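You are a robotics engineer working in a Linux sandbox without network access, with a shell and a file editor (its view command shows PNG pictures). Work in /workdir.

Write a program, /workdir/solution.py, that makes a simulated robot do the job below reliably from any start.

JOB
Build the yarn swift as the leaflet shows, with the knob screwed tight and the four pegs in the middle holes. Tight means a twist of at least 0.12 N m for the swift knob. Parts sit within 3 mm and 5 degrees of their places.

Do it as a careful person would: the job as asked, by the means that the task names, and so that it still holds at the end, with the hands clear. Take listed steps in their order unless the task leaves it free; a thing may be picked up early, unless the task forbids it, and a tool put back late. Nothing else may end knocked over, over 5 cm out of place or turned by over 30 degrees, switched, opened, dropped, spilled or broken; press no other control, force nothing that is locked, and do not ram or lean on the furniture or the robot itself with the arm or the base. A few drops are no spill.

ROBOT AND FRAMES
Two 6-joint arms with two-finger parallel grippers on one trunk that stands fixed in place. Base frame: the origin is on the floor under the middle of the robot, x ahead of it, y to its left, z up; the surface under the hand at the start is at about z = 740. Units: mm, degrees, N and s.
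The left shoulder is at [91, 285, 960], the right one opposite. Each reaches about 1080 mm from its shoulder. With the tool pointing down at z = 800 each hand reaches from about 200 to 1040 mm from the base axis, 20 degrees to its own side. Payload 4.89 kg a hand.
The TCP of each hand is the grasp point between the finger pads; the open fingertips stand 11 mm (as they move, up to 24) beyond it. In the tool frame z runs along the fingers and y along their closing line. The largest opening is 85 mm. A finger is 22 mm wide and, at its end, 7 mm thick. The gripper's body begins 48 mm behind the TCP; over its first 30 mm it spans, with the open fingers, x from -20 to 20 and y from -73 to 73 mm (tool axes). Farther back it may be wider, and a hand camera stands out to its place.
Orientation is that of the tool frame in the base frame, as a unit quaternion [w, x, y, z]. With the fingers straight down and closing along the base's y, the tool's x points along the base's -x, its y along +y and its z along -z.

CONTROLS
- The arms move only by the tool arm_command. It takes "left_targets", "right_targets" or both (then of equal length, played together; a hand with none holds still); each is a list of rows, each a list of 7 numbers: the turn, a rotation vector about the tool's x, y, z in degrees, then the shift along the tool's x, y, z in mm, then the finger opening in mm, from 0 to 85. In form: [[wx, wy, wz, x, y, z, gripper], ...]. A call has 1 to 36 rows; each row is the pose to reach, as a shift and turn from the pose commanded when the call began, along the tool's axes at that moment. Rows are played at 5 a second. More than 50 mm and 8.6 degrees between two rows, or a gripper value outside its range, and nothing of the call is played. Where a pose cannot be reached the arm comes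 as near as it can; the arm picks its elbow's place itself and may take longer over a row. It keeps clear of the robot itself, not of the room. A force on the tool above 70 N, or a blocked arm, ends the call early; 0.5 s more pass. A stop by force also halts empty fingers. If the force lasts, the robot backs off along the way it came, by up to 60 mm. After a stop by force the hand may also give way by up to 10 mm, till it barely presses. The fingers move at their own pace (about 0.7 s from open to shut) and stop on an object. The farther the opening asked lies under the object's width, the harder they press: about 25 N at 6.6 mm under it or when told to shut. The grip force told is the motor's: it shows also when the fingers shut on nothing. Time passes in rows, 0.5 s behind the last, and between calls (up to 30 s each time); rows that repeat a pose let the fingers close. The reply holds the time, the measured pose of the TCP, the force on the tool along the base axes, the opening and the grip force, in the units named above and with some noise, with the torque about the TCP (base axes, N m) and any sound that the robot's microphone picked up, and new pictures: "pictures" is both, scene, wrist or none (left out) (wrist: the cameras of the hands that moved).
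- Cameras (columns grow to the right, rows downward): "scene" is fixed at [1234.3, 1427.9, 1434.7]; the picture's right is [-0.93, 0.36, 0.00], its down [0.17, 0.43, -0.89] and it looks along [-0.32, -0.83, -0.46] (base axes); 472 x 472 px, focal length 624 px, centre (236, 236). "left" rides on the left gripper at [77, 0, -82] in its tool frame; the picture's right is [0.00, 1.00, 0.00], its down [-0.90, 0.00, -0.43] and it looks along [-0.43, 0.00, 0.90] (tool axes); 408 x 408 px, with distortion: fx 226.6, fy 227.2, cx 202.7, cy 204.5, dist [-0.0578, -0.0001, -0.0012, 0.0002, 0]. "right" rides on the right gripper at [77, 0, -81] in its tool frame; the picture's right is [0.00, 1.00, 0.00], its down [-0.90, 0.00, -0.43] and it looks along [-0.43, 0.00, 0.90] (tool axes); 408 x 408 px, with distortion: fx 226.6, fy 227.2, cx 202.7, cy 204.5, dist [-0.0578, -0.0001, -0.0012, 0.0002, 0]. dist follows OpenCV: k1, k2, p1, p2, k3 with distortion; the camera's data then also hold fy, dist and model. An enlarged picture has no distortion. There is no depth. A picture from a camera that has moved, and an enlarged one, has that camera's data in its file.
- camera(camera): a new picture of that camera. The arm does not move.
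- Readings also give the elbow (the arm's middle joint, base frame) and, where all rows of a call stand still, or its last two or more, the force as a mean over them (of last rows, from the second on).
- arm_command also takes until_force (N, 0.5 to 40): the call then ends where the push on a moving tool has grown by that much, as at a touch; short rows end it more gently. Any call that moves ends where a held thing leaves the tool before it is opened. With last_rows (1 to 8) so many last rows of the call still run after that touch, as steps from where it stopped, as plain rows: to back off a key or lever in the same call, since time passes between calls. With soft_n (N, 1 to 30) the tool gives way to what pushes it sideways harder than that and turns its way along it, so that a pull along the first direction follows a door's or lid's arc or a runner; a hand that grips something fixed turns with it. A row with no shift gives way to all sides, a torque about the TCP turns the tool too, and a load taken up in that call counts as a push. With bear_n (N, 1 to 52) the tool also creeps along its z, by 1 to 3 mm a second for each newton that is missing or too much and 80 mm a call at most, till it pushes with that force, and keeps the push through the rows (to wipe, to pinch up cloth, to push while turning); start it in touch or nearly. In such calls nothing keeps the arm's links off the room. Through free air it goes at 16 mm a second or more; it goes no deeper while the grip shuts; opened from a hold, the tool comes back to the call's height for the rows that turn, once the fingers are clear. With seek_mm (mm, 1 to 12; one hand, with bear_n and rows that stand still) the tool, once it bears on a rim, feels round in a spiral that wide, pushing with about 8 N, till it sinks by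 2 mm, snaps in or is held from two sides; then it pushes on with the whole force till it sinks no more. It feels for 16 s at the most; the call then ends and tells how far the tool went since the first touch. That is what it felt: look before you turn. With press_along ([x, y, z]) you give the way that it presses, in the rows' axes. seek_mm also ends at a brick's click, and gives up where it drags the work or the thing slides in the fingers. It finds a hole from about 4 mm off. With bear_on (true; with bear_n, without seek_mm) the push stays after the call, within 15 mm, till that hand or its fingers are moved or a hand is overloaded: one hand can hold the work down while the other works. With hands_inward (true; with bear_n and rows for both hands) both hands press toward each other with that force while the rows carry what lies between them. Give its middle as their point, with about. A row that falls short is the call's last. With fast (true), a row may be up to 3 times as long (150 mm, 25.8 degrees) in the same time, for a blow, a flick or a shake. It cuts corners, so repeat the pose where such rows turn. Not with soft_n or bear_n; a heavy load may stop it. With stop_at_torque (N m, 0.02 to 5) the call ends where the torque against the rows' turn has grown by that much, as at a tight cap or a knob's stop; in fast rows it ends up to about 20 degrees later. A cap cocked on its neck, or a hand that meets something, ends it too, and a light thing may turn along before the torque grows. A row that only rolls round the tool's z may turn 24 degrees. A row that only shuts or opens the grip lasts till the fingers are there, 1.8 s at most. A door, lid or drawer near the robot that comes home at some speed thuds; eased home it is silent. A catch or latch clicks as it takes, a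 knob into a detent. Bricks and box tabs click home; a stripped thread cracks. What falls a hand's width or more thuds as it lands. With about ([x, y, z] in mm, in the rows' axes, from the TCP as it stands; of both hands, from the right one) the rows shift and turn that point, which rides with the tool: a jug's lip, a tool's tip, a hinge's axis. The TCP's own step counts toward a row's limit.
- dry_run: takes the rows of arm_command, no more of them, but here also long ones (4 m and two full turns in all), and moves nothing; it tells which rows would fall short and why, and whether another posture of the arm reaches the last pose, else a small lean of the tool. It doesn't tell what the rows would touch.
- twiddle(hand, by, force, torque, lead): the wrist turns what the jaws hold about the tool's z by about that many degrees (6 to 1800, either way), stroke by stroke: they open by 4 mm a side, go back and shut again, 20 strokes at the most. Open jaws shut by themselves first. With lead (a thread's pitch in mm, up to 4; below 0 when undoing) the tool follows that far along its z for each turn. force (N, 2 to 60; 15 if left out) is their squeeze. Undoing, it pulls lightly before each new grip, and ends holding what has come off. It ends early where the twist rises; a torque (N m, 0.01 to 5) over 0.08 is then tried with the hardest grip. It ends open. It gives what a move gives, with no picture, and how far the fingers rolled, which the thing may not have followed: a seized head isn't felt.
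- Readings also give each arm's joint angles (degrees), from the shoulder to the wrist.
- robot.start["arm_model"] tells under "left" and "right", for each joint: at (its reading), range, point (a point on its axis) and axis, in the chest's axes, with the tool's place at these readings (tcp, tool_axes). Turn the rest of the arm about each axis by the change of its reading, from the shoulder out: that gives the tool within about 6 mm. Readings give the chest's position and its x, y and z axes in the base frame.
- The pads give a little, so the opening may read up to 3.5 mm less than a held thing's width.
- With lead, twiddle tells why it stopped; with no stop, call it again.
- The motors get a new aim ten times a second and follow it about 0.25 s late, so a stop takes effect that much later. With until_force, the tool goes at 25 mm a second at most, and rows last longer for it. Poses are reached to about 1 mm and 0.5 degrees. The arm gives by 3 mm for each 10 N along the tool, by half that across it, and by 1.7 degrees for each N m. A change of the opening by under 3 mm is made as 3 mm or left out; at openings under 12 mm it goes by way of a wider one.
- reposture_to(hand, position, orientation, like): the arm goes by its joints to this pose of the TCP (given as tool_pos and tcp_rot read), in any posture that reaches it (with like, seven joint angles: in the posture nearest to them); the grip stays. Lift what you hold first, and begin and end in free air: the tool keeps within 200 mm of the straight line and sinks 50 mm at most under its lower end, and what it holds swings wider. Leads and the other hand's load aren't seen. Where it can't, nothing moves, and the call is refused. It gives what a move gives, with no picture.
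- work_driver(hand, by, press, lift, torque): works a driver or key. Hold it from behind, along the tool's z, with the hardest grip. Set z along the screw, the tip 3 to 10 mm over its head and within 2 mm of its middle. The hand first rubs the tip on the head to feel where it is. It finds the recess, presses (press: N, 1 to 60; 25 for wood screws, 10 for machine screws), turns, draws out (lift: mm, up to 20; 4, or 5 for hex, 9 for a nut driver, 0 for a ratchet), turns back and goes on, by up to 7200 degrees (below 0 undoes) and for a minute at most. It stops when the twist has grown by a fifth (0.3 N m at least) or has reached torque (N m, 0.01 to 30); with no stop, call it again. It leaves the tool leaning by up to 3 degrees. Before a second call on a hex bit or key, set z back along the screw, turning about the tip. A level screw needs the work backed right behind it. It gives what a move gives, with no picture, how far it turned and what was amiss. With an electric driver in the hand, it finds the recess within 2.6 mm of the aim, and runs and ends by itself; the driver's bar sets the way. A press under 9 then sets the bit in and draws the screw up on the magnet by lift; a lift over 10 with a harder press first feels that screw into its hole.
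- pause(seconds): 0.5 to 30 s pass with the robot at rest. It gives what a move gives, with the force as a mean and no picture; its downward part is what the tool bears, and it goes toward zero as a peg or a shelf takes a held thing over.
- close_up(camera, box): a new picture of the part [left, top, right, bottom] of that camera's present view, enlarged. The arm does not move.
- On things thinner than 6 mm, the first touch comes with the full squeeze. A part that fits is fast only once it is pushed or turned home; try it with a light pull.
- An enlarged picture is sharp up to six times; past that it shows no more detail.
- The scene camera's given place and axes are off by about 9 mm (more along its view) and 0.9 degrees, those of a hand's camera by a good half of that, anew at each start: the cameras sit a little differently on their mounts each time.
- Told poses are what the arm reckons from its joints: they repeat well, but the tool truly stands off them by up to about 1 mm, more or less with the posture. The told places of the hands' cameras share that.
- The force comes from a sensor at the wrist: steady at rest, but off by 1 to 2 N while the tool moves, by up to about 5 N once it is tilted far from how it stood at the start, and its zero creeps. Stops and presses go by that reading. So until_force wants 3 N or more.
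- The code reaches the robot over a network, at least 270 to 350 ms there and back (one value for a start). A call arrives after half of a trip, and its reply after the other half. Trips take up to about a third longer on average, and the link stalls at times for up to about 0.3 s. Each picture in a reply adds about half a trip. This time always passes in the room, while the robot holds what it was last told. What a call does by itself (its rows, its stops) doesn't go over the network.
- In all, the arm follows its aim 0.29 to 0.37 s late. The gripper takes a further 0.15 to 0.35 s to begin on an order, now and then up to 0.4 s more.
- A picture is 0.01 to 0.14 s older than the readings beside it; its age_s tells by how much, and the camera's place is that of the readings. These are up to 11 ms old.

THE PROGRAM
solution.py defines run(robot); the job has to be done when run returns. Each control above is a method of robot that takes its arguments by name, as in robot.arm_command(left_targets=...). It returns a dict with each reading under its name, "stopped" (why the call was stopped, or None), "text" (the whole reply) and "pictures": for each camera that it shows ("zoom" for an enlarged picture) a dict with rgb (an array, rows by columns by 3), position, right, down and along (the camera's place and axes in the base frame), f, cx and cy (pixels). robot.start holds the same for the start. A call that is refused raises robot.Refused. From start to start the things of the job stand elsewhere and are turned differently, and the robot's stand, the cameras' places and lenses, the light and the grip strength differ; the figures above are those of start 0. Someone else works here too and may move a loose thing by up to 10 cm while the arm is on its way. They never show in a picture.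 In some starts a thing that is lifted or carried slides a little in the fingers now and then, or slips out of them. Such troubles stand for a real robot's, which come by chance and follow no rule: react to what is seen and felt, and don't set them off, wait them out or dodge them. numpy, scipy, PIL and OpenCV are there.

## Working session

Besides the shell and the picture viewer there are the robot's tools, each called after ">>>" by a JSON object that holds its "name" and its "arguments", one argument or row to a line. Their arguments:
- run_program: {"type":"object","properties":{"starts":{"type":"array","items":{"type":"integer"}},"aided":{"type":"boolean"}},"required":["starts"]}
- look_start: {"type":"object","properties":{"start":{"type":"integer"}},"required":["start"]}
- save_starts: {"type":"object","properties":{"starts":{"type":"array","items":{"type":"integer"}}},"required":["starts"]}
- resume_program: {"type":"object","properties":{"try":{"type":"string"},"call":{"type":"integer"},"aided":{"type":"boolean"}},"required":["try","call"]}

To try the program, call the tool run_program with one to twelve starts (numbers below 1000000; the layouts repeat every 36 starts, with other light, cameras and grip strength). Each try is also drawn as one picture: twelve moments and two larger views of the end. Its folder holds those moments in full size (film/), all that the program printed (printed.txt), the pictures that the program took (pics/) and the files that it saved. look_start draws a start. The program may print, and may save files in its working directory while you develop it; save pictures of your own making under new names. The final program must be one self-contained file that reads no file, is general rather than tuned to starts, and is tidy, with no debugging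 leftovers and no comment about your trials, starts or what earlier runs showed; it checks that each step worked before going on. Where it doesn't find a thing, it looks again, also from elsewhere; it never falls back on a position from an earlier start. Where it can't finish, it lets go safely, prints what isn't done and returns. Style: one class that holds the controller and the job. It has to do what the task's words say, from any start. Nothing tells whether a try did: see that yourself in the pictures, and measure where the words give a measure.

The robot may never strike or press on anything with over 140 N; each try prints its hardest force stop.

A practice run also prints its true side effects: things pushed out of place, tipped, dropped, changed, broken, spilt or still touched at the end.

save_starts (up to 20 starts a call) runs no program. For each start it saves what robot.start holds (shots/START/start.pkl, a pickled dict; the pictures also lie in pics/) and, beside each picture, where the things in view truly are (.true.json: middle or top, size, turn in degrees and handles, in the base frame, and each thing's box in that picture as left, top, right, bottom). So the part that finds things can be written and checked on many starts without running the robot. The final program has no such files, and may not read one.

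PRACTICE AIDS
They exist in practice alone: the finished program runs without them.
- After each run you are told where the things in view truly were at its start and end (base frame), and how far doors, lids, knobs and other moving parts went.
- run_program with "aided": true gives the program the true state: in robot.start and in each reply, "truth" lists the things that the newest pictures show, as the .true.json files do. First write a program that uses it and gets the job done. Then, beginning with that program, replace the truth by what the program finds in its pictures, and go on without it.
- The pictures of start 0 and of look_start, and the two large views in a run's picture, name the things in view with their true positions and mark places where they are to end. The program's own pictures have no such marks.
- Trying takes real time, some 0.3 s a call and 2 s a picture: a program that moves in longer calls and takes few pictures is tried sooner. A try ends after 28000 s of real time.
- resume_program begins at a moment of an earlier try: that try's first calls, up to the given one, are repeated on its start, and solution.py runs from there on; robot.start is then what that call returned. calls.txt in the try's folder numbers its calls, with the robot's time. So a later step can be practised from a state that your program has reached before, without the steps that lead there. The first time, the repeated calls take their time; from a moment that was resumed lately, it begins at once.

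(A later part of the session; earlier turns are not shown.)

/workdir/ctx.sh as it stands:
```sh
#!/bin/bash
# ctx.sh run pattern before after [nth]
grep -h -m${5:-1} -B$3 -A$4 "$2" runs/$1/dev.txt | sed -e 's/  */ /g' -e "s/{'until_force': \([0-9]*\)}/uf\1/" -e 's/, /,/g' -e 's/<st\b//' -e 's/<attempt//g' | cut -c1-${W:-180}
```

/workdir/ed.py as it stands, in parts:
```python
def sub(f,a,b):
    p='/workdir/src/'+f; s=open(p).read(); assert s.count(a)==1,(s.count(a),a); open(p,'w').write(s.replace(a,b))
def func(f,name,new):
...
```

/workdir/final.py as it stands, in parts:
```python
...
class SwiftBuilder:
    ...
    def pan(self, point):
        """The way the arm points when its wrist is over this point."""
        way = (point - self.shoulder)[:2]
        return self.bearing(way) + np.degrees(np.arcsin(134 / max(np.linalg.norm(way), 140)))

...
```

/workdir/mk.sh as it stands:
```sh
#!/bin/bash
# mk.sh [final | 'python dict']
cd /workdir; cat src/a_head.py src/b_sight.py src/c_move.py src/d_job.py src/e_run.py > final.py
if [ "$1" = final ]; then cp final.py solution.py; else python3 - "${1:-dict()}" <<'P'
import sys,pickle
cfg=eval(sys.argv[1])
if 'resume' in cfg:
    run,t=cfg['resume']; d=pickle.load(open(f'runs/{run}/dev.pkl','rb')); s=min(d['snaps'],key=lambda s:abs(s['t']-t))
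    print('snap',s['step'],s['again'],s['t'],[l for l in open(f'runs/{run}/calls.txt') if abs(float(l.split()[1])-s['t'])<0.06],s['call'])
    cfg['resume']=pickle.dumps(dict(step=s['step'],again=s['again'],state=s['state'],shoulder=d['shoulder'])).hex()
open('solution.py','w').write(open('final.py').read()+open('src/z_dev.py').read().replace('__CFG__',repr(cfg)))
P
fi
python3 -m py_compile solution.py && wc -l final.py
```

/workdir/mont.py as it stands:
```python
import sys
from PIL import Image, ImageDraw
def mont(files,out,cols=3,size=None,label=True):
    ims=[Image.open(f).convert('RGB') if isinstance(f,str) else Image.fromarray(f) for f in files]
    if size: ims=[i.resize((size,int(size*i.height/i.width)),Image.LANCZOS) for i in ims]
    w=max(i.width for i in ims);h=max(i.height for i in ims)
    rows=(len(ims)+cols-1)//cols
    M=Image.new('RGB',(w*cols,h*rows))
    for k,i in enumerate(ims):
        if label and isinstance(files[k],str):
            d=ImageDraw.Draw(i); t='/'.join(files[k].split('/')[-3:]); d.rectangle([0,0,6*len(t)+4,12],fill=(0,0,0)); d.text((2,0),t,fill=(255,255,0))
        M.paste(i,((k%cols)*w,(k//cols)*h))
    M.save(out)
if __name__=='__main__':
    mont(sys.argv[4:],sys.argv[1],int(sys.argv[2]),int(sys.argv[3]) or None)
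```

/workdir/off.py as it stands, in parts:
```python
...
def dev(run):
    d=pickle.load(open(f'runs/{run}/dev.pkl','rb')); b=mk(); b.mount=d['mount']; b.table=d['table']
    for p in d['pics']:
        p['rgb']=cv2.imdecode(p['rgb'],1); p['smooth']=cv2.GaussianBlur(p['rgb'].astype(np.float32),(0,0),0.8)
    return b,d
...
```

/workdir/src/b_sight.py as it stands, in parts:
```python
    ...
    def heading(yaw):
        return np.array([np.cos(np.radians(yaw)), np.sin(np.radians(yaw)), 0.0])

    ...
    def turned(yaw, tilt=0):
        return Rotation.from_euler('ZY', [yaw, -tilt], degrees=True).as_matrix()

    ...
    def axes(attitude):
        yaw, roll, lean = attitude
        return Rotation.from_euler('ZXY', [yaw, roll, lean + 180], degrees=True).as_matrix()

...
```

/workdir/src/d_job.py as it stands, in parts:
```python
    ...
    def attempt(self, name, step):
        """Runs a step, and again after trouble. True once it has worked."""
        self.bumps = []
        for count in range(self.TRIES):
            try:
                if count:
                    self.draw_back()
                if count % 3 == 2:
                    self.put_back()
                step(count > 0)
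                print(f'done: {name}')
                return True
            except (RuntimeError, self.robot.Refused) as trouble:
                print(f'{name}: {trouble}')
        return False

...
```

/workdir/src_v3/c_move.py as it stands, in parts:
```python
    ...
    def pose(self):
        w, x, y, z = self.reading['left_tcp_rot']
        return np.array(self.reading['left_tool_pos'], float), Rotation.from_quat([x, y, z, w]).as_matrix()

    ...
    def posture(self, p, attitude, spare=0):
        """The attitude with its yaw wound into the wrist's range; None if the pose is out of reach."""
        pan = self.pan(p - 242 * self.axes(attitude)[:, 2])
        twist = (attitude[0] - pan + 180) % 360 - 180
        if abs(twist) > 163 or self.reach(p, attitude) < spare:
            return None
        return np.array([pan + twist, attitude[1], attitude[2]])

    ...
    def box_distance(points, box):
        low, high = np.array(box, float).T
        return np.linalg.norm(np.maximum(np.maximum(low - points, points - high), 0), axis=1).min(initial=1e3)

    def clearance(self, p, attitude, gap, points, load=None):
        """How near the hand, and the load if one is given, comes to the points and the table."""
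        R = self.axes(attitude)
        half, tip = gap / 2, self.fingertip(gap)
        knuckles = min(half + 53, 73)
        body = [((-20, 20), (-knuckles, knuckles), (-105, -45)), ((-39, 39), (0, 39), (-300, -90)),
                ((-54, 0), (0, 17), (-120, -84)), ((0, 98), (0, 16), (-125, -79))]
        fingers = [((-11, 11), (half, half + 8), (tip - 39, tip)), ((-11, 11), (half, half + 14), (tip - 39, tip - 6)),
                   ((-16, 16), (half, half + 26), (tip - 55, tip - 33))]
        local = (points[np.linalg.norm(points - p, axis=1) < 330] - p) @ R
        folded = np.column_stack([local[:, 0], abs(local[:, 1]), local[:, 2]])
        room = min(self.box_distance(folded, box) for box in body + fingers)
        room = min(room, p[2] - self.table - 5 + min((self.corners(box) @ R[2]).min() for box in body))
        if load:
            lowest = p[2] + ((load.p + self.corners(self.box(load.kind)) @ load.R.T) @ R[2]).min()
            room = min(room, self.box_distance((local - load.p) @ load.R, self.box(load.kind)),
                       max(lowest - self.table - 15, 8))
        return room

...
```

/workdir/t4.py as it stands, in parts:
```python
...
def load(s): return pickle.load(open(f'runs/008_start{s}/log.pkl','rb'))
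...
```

```bash
cd /workdir && export OMP_NUM_THREADS=1 OPENBLAS_NUM_THREADS=1 && cat > t33.py <<'E'
import re,glob,collections
c=collections.Counter(); n=0; ev=[]
for f in sorted(glob.glob('runs/*/dev.txt')):
    L=open(f).read().split('\n'); last=-99; n+=1; lastcmd=''; take=0; 
    for i,l in enumerate(L):
        if not l.strip(): continue
        try: t=float(l.split()[0])
        except: continue
        if 'FAULT' in l: last=t
        if 'set_fingers<take' in l: take=t
        if 'left the fingers' in l and t-last>20:
            k=re.search(r'the (.*) has left',l)[1]; c[k]+=1
            prev=[x for x in L[max(0,i-4):i] if ' cmd ' in x][-1]
            ev.append((f.split('/')[1],k,round(t-take,1),re.sub(' +',' ',prev)[7:75]))
print(n,c)
for e in ev:
    if 'arm' in e[1]: print(*e)
E
python3 t33.py; python3 - <<'E'
from off import *
b,d=dev('040_start76'); s=[s for s in d['snaps'] if s['t']>1100][0]; b.__dict__.update(s['state'])
p=np.array([754.5,14.1,837.5]); a=(-159,0,50)
along=b.axes(a)[:,2]; w=p-242*along; pan=b.pan(w); h=b.heading(pan+90); link=np.cross(along,h); w1=w-100*link/np.linalg.norm(link)
print(w1,[q.p.round() for q in b.pegs])
for q in b.pegs:
    v=q.p-w1; print(round(v@h),round(np.linalg.norm(v-(v@h)*h)-9.5))
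E
```

```text
80 Counter({'upper arm': 10, 'lower arm': 7, 'bush': 5, 'collar': 4, 'peg': 4})
021_start1 lower arm 4.2 cmd shift_arm<fetch_arm<fit_arm [1054.0, 544.3, 807.9] [131. -6. 35.
021_start1 upper arm 4.3 cmd fetch_arm<fit_arm<st [970.9, 415.4, 807.4] [130. 0. 30.] g 0.0 F
021_start5 upper arm 4.0 cmd shift_arm<fetch_arm<fit_arm [960.7, 468.8, 800.0] [139. 8. 30.] 
021_start5 upper arm 4.0 cmd shift_arm<fetch_arm<fit_arm [959.7, 470.4, 799.9] [142. 8. 30.] 
022_start11 lower arm 6.5 cmd travel<line_up<fit_arm [912.4, 386.4, 854.9] [130. -0. 30.] g 0.
022_start17 upper arm 3.3 cmd travel<line_up<fit_arm [927.0, 645.2, 845.9] [131. 0. 30.] g 24.
022_start17 upper arm 8.0 cmd travel<line_up<fit_arm [852.5, 519.2, 877.6] [89. -0. 30.] g 0.0
022_start5 upper arm 5.9 cmd travel<put_down<shift_arm [993.2, 440.9, 792.6] [131. 0. 30.] g 
022_start8 lower arm 4.2 cmd shift_arm<fetch_arm<fit_arm [1003.4, 674.2, 807.5] [123. -8. 35.
026_start10 upper arm 3.6 cmd travel<put_down<shift_arm [909.9, 520.8, 826.9] [116. 0. 30.] g 
026_start19 upper arm 4.2 cmd fetch_arm<fit_arm<build [921.9, 451.0, 804.8] [128. -0. 30.] g 0
027_start3 lower arm 6.6 cmd fetch_arm<fit_arm<build [1013.0, 503.8, 815.4] [127. -0. 30.] g 
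034_start46 upper arm 8.3 cmd travel<put_down<shift_arm [906.9, 520.4, 827.5] [116. -0. 30.] g
036_start48 lower arm 6.9 cmd fetch_arm<fit_arm<build [982.8, 656.4, 816.3] [135. 0. 30.] g 0.
040_start72 upper arm 4.2 cmd shift_arm<fetch_arm<fit_arm [1003.0, 567.1, 806.8] [120. -2. 30.
040_start72 lower arm 6.4 cmd fetch_arm<fit_arm<build [704.6, 251.4, 804.5] [119. 0. 30.] g 0.
040_start76 lower arm 6.4 cmd fetch_arm<fit_arm<build [1024.2, 564.1, 815.8] [144. -0. 30.] g 
[512.3577455  -10.50488896 934.06980909] [array([552.,  92., 866.]), array([540.,  29., 865.])]
108 62
48 59
```

```bash
cd /workdir && python3 - <<'E'
from ed import *
func('c_move.py','reach','''
    def wrist(self, p, attitude):
        """The middle of the first wrist joint for a pose of the hand, and the way the arm points."""
        along = self.axes(attitude)[:, 2]
        pan = self.pan(p - 242 * along)
        link = np.cross(along, self.heading(pan + 90))
        return p - 242 * along - 100 * link / np.linalg.norm(link), pan

    def reach(self, p, attitude):
        """How much farther the arm could stretch from this pose."""
        wrist, pan = self.wrist(p, attitude)
        return 811 - np.hypot((wrist - self.shoulder) @ self.heading(pan), wrist[2] - self.shoulder[2])
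''')
sub('c_move.py','''        pan = self.pan(p - 242 * self.axes(attitude)[:, 2])
        twist =''','''        pan = self.wrist(p, attitude)[1]
        twist =''')
sub('c_move.py','''        """How near the hand, and the load if one is given, comes to the points and the table."""''','''        """How near the hand and wrist, and the load if one is given, come to the points and the table."""''')
sub('c_move.py','''        if load:
            lowest''','''        wrist, pan = self.wrist(p, attitude)
        if wrist[2] < self.table + 260:
            axle = ((0, 0), (0, 140), (0, 0))
            room = min(room, self.box_distance((points - wrist) @ self.turned(pan), axle) - 62)
        if load:
            lowest''')
sub('d_job.py',"except (RuntimeError, self.robot.Refused) as trouble:","except (RuntimeError, ValueError, LookupError, self.robot.Refused) as trouble:")
E
./mk.sh; python3 - <<'E'
import pickle,numpy as np
st=pickle.load(open('/workdir/shots/0/start.pkl','rb'))
for s in('left','right'):
    m=st['arm_model'][s]
    print(s,{k:np.round(v,2).tolist() for k,v in m.items()})
E
```

```text
1890 final.pyTraceback (most recent call last):
  File "<stdin>", line 5, in <module>
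    return _wrapfunc(a, 'round', decimals=decimals, out=out)
    return _wrapit(obj, method, *args, **kwds)
    result = getattr(arr, method)(*args, **kwds)
numpy._core._exceptions._UFuncOutputCastingError: Cannot cast ufunc 'multiply' output from dtype('float64') to dtype('bool') with casting rule 'same_kind'
```

```bash
cd /workdir && python3 - <<'E'
import pickle,numpy as np
st=pickle.load(open('/workdir/shots/0/start.pkl','rb'))
for s in('left','right'):
    m=st['arm_model'][s]
    print(s,{k:v for k,v in m.items()})
for i in (0,1,2,3,4,5):
    st=pickle.load(open(f'/workdir/shots/{i}/start.pkl','rb')); print(st['chest position'],st['right_tool_pos'],st['right_joint angles'])
E
./mk.sh "dict(faults={})"
```

```text
left {'at': [-12.87, 8.57, 0.0, 102.61, 111.2, 89.99, -12.86], 'range': [[-170.0, 170.0], [-95.0, 112.0], [0.0, 0.0], [2.0, 164.0], [-66.0, 273.0], [-170.0, 170.0], [-175.0, 175.0]], 'point': [[60.0, 420.0, 0.0], [90.7, 285.5, 0.0], [90.7, 285.5, 0.0], [123.3, 427.3, 420.3], [479.6, 508.7, 278.7], [507.9, 384.9, 278.7], [605.5, 407.1, 178.7]], 'axis': [[0.0, 0.0, -1.0], [-0.2227, 0.9749, 0.0], [0.0, 0.0, 0.0], [-0.2227, 0.9749, 0.0], [0.2227, -0.9749, 0.0], [0.9749, 0.2227, 0.0003], [-0.0004, 0.0001, 1.0]], 'slides': [False, False, False, False, False, False, False], 'tcp': [605.5, 407.1, 36.6], 'tool_axes': [[-1.0, -0.0002, -0.0004], [-0.0002, 1.0, -0.0001], [0.0004, -0.0001, -1.0]]}
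right {'at': [26.13, 20.08, 0.0, 86.06, 105.99, 90.03, 26.08], 'range': [[-170.0, 170.0], [-95.0, 112.0], [0.0, 0.0], [2.0, 164.0], [-66.0, 273.0], [-170.0, 170.0], [-175.0, 175.0]], 'point': [[60.0, -420.0, 0.0], [-0.8, -296.1, 0.0], [-0.8, -296.1, 0.0], [187.9, -349.5, 399.2], [526.0, -183.6, 290.2], [470.1, -69.6, 290.2], [559.6, -25.7, 189.9]], 'axis': [[0.0, 0.0, 1.0], [-0.4404, 0.8978, 0.0], [0.0, 0.0, 0.0], [-0.4404, 0.8978, 0.0], [0.4404, -0.8978, 0.0], [-0.8978, -0.4404, 0.0026], [-0.0022, -0.0015, -1.0]], 'slides': [False, False, False, False, False, False, False], 'tcp': [559.3, -25.9, 47.9], 'tool_axes': [[-1.0, -0.0009, 0.0022], [-0.0009, 1.0, -0.0015], [-0.0022, -0.0015, -1.0]]}
[-0.0, 0.1, 959.9] [559.3, -25.7, 1007.9] [26.1, 20.1, 0.0, 86.1, 106.0, 90.0, 26.1]
[-0.0, -0.1, 959.9] [557.9, -53.6, 1061.0] [23.8, 16.0, 0.0, 83.7, 99.6, 89.9, 23.7]
[-0.2, -0.1, 960.0] [559.8, 13.4, 1020.6] [29.2, 23.0, 0.0, 80.1, 103.0, 90.0, 29.3]
[0.0, 0.1, 960.0] [581.6, -136.5, 1027.7] [15.5, 13.6, 0.0, 91.7, 105.3, 90.0, 15.4]
[0.1, -0.0, 960.1] [553.1, -94.7, 1054.1] [20.3, 12.4, 0.0, 89.2, 101.6, 89.9, 20.2]
[-0.0, -0.0, 960.2] [560.3, 1.7, 1088.3] [28.3, 20.6, 0.0, 73.4, 93.9, 90.0, 28.3]
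1890 final.py
```

>>> {"name": "run_program", "arguments": {
  "starts": [75,76,10,12,50,53]
}}

```text
start 75: the program ran to its end; ended at 957 s after 395 calls; force stops 0; side effects: none; picture: runs/041_start75/film.png
truly, at the start (base frame, mm): swift base middle [840.0, 234.0, 780.0], turned -113.0 degrees; nylon bush middle [623.0, 170.0, 767.0], turned -148.0 degrees; swift arm middle [1113.0, 487.0, 758.0], turned -53.0 degrees; swift arm middle [1059.0, 446.0, 758.0], turned -53.0 degrees; brass collar middle [567.0, 135.0, 764.0], turned -148.0 degrees; swift peg middle [666.0, 115.0, 810.0], turned -148.0 degrees; swift peg middle [651.0, 52.0, 810.0], turned -148.0 degrees; swift peg middle [588.0, 65.0, 810.0], turned -148.0 degrees; swift peg middle [573.0, 3.0, 810.0], turned -148.0 degrees; swift knob middle [516.0, 103.0, 771.0], turned -148.0 degrees; swift peg board middle [599.0, 90.0, 750.0], turned -148.0 degrees
truly, at the end (base frame, mm): swift base middle [840.0, 234.0, 780.0], turned -113.0 degrees; nylon bush middle [841.0, 234.0, 779.0], turned -143.0 degrees; swift arm middle [840.0, 234.0, 795.0], turned -70.0 degrees; swift arm middle [972.0, 391.0, 756.0], turned -52.0 degrees; brass collar middle [567.0, 135.0, 764.0], turned -148.0 degrees; swift peg middle [666.0, 115.0, 810.0], turned -148.0 degrees; swift peg middle [651.0, 52.0, 810.0], turned -148.0 degrees; swift peg middle [588.0, 65.0, 810.0], turned -148.0 degrees; swift peg middle [573.0, 3.0, 810.0], turned -148.0 degrees; swift knob middle [516.0, 103.0, 771.0], turned -148.0 degrees; swift peg board middle [599.0, 90.0, 750.0], turned -148.0 degrees
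upper arm crosswise: the upper arm has left the fingers
upper arm crosswise: the upper arm has left the fingers
upper arm crosswise: the upper arm is nowhere to be seen
upper arm crosswise: the upper arm is nowhere to be seen
upper arm crosswise: the upper arm is nowhere to be seen
upper arm crosswise: the upper arm is nowhere to be seen
upper arm crosswise: the upper arm is nowhere to be seen
upper arm crosswise: the upper arm is nowhere to be seen
not done: upper arm crosswise; collar on the spindle; knob screwed tight; peg 1 in a middle hole; peg 2 in a middle hole; peg 3 in a middle hole; peg 4 in a middle hole

start 76: the program ran to its end; ended at 827 s after 344 calls; force stops 0; side effects: none; picture: runs/041_start76/film.png
truly, at the start (base frame, mm): swift base middle [833.0, 256.0, 780.0], turned -124.0 degrees; nylon bush middle [581.0, 199.0, 767.0], turned -145.0 degrees; swift arm middle [1109.0, 540.0, 758.0], turned -36.0 degrees; swift arm middle [1069.0, 485.0, 758.0], turned -36.0 degrees; brass collar middle [527.0, 161.0, 764.0], turned -145.0 degrees; swift peg middle [627.0, 146.0, 810.0], turned -145.0 degrees; swift peg middle [616.0, 82.0, 810.0], turned -145.0 degrees; swift peg middle [552.0, 93.0, 810.0], turned -145.0 degrees; swift peg middle [541.0, 29.0, 810.0], turned -145.0 degrees; swift knob middle [478.0, 126.0, 771.0], turned -145.0 degrees; swift peg board middle [562.0, 118.0, 750.0], turned -145.0 degrees
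truly, at the end (base frame, mm): swift base middle [828.0, 255.0, 780.0], turned -139.0 degrees; nylon bush middle [827.0, 255.0, 779.0], turned -153.0 degrees; swift arm middle [828.0, 255.0, 795.0], turned -35.0 degrees; swift arm middle [828.0, 255.0, 795.0], turned -125.0 degrees; brass collar middle [828.0, 255.0, 808.0], turned -170.0 degrees; swift peg middle [938.0, 177.0, 853.0], turned 134.0 degrees; swift peg middle [905.0, 366.0, 853.0], turned -144.0 degrees; swift peg middle [750.0, 144.0, 854.0], turned -143.0 degrees; swift peg middle [717.0, 332.0, 854.0], turned -144.0 degrees; swift knob middle [828.0, 255.0, 825.0], turned 25.0 degrees; swift peg board middle [562.0, 118.0, 750.0], turned -145.0 degrees
lower arm on the spindle: the upper arm has left the fingers
The swift is built.

start 10: the program ran to its end; ended at 848 s after 345 calls; force stops 0; side effects: none; picture: runs/041_start10/film.png
truly, at the start (base frame, mm): swift base middle [809.0, 308.0, 780.0], turned -120.0 degrees; nylon bush middle [552.0, 204.0, 767.0], turned -155.0 degrees; swift arm middle [1062.0, 546.0, 758.0], turned -64.0 degrees; swift arm middle [1001.0, 516.0, 758.0], turned -64.0 degrees; brass collar middle [492.0, 176.0, 764.0], turned -155.0 degrees; swift peg middle [588.0, 143.0, 810.0], turned -155.0 degrees; swift peg middle [565.0, 83.0, 810.0], turned -155.0 degrees; swift peg middle [504.0, 104.0, 810.0], turned -155.0 degrees; swift peg middle [482.0, 44.0, 810.0], turned -155.0 degrees; swift knob middle [438.0, 150.0, 771.0], turned -155.0 degrees; swift peg board middle [519.0, 128.0, 750.0], turned -155.0 degrees
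truly, at the end (base frame, mm): swift base middle [809.0, 308.0, 780.0], turned -120.0 degrees; nylon bush middle [809.0, 308.0, 779.0], turned -155.0 degrees; swift arm middle [809.0, 308.0, 795.0], turned -65.0 degrees; swift arm middle [809.0, 308.0, 795.0], turned 25.0 degrees; brass collar middle [809.0, 308.0, 808.0], turned -140.0 degrees; swift peg middle [931.0, 366.0, 854.0], turned -150.0 degrees; swift peg middle [866.0, 186.0, 853.0], turned -153.0 degrees; swift peg middle [752.0, 431.0, 853.0], turned -151.0 degrees; swift peg middle [687.0, 251.0, 854.0], turned -150.0 degrees; swift knob middle [809.0, 308.0, 825.0], turned -84.0 degrees; swift peg board middle [519.0, 128.0, 750.0], turned -155.0 degrees
upper arm crosswise: the upper arm has left the fingers
collar on the spindle: the collar is no longer where it was
The swift is built.

start 12: the program ran to its end; ended at 654 s after 274 calls; force stops 0; side effects: none; picture: runs/041_start12/film.png
truly, at the start (base frame, mm): swift base middle [821.0, 422.0, 780.0], turned -115.0 degrees; nylon bush middle [456.0, 314.0, 767.0], turned -121.0 degrees; swift arm middle [1014.0, 625.0, 758.0], turned -45.0 degrees; swift arm middle [966.0, 577.0, 758.0], turned -45.0 degrees; brass collar middle [422.0, 257.0, 764.0], turned -121.0 degrees; swift peg middle [520.0, 284.0, 810.0], turned -121.0 degrees; swift peg middle [535.0, 222.0, 810.0], turned -121.0 degrees; swift peg middle [472.0, 205.0, 810.0], turned -121.0 degrees; swift peg middle [487.0, 142.0, 810.0], turned -121.0 degrees; swift knob middle [391.0, 206.0, 771.0], turned -121.0 degrees; swift peg board middle [471.0, 233.0, 750.0], turned -121.0 degrees
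truly, at the end (base frame, mm): swift base middle [820.0, 422.0, 780.0], turned -122.0 degrees; nylon bush middle [821.0, 422.0, 779.0], turned -128.0 degrees; swift arm middle [820.0, 422.0, 795.0], turned -10.0 degrees; swift arm middle [820.0, 422.0, 795.0], turned -99.0 degrees; brass collar middle [820.0, 422.0, 808.0], turned -141.0 degrees; swift peg middle [954.0, 399.0, 853.0], turned 160.0 degrees; swift peg middle [842.0, 555.0, 853.0], turned -121.0 degrees; swift peg middle [798.0, 288.0, 853.0], turned -122.0 degrees; swift peg middle [687.0, 444.0, 854.0], turned -121.0 degrees; swift knob middle [820.0, 422.0, 825.0], turned 145.0 degrees; swift peg board middle [471.0, 233.0, 750.0], turned -121.0 degrees
The swift is built.

start 50: the program ran to its end; ended at 655 s after 266 calls; force stops 0; side effects: none; picture: runs/041_start50/film.png
truly, at the start (base frame, mm): swift base middle [824.0, 282.0, 780.0], turned -159.0 degrees; nylon bush middle [592.0, 174.0, 767.0], turned -154.0 degrees; swift arm middle [1076.0, 492.0, 758.0], turned -39.0 degrees; swift arm middle [1033.0, 440.0, 758.0], turned -39.0 degrees; brass collar middle [532.0, 145.0, 764.0], turned -154.0 degrees; swift peg middle [629.0, 114.0, 810.0], turned -154.0 degrees; swift peg middle [607.0, 54.0, 810.0], turned -154.0 degrees; swift peg middle [546.0, 74.0, 810.0], turned -154.0 degrees; swift peg middle [524.0, 13.0, 810.0], turned -154.0 degrees; swift knob middle [479.0, 119.0, 771.0], turned -154.0 degrees; swift peg board middle [560.0, 98.0, 750.0], turned -154.0 degrees
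truly, at the end (base frame, mm): swift base middle [825.0, 282.0, 780.0], turned -159.0 degrees; nylon bush middle [825.0, 282.0, 779.0], turned -154.0 degrees; swift arm middle [825.0, 282.0, 795.0], turned -40.0 degrees; swift arm middle [825.0, 282.0, 795.0], turned -131.0 degrees; brass collar middle [825.0, 282.0, 808.0], turned -172.0 degrees; swift peg middle [928.0, 194.0, 853.0], turned 147.0 degrees; swift peg middle [912.0, 384.0, 854.0], turned -164.0 degrees; swift peg middle [737.0, 179.0, 853.0], turned -154.0 degrees; swift peg middle [722.0, 369.0, 854.0], turned -149.0 degrees; swift knob middle [825.0, 282.0, 825.0], turned 130.0 degrees; swift peg board middle [560.0, 98.0, 750.0], turned -154.0 degrees
The swift is built.

start 53: the program ran to its end; ended at 758 s after 318 calls; force stops 0; side effects: none; picture: runs/041_start53/film.png
truly, at the start (base frame, mm): swift base middle [835.0, 410.0, 780.0], turned -104.0 degrees; nylon bush middle [493.0, 309.0, 767.0], turned -133.0 degrees; swift arm middle [1009.0, 655.0, 758.0], turned -49.0 degrees; swift arm middle [957.0, 610.0, 758.0], turned -49.0 degrees; brass collar middle [448.0, 260.0, 764.0], turned -133.0 degrees; swift peg middle [549.0, 267.0, 810.0], turned -133.0 degrees; swift peg middle [551.0, 202.0, 810.0], turned -133.0 degrees; swift peg middle [486.0, 199.0, 810.0], turned -133.0 degrees; swift peg middle [488.0, 135.0, 810.0], turned -133.0 degrees; swift knob middle [407.0, 216.0, 771.0], turned -133.0 degrees; swift peg board middle [491.0, 226.0, 750.0], turned -133.0 degrees
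truly, at the end (base frame, mm): swift base middle [835.0, 410.0, 780.0], turned -104.0 degrees; nylon bush middle [835.0, 410.0, 779.0], turned -138.0 degrees; swift arm middle [835.0, 410.0, 795.0], turned -20.0 degrees; swift arm middle [835.0, 410.0, 795.0], turned -110.0 degrees; brass collar middle [835.0, 410.0, 808.0], turned -160.0 degrees; swift peg middle [962.0, 364.0, 853.0], turned 157.0 degrees; swift peg middle [881.0, 537.0, 854.0], turned -131.0 degrees; swift peg middle [789.0, 283.0, 853.0], turned -133.0 degrees; swift peg middle [708.0, 456.0, 854.0], turned -132.0 degrees; swift knob middle [835.0, 410.0, 825.0], turned 62.0 degrees; swift peg board middle [491.0, 226.0, 750.0], turned -133.0 degrees
upper arm crosswise: the upper arm has left the fingers
collar on the spindle: the collar has left the fingers
The swift is built.
```

```bash
cd /workdir && export OMP_NUM_THREADS=1 OPENBLAS_NUM_THREADS=1 && W=170 ./ctx.sh 041_start75 'left the fingers' 8 1 2; python3 - <<'E'
from off import *
b,d=dev('041_start75')
t=[s['t'] for s in d['snaps'] if s['step']==3]; print(t)
ps=[p for p in d['pics'] if t[1]<=p['t']<t[3] and 'dist' in p][:8]
for p in ps: print(p['id'],round(p['t']),p['who'])
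mont([p['rgb'] for p in ps],'tmp/a.png',4)
E
```

```text
 251.2 cmd settle<take<take [970.0,432.4,813.4] [127. -0. 30.] g 46.4 F [-0.2,-0.7,-0.2] 
 252.8 cmd settle<take<take [970.0,432.5,813.5] [127. 0. 30.] g 46.4 F [-0.2,-1.0,-0.3] 
 256.7 cmd take<take<take_arm [969.5,432.1,767.6] [127. 0. 30.] g 46.4 F [0.1,-1.0,0.1] uf5 
 258.8 cmd set_fingers<take<take [969.5,432.1,767.7] [127. 0. 30.] g 31.9 F [-0.1,-1.3,0.1] 
 260.8 cmd fetch_arm<fit_arm<build [969.2,432.0,807.5] [127. 0. 30.] g 31.9 F [0.3,-0.8,-2.1] load [995.9 397. 781. ] 
 266.7 pause [969.1,432.0,868.1] 0.0 None []
 269.1 pause [969.1,432.0,868.1] 0.0 None []
 269.1 cmd travel<line_up<fit_arm [969.1,432.0,868.1] [127. 0. 30.] g 0.0 F [0.1,-0.9,-0.5] 
 269.1 !!!!! RuntimeError('the upper arm has left the fingers')
 271.2 cmd set_fingers<draw_back<build [969.1,432.0,868.1] [127. 0. 30.] g 29.9 F [-0.2,-1.2,-0.6] 
--
 312.8 cmd settle<take<take [965.2,436.3,813.4] [128. 0. 30.] g 46.4 F [-0.4,-1.1,-0.5] 
 314.5 cmd settle<take<take [965.3,435.2,813.4] [128. -0. 30.] g 46.4 F [-0.2,-1.1,-0.2] 
 318.1 cmd take<take<take_arm [965.3,436.0,768.0] [128. -0. 30.] g 46.4 F [-0.2,-0.7,0.0] uf5 
 320.1 cmd set_fingers<take<take [965.3,436.1,768.1] [128. 0. 30.] g 31.9 F [-0.1,-0.8,-0.2] 
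 322.2 cmd fetch_arm<fit_arm<build [965.3,435.8,807.4] [128. -0. 30.] g 31.9 F [-0.3,-1.2,-2.1] load [992.6 400.7 780.5] 
 328.1 pause [965.3,435.9,867.9] 0.0 None []
 330.4 pause [965.3,436.0,867.9] 0.0 None []
 330.4 cmd travel<line_up<fit_arm [965.3,436.0,867.9] [128. 0. 30.] g 0.0 F [-0.3,-0.9,-0.8] 
 330.4 !!!!! RuntimeError('the upper arm has left the fingers')
 332.6 cmd set_fingers<draw_back<build [965.2,435.9,867.9] [128. 0. 30.] g 29.9 F [-0.4,-1.1,-0.9] 
[238.6, 272.8, 334.3, 438.2, 541.8, 645.6, 748.2, 849.1]
43 278 look_down<overviews<find_swift
44 278 look_down<overviews<arm_is_on
45 290 look_down<overviews<arm_is_on
46 304 look_down<overviews<find_arm
48 310 take_arm<fetch_arm<fit_arm
49 340 look_down<overviews<find_swift
50 340 look_down<overviews<arm_is_on
51 352 look_down<overviews<arm_is_on
```

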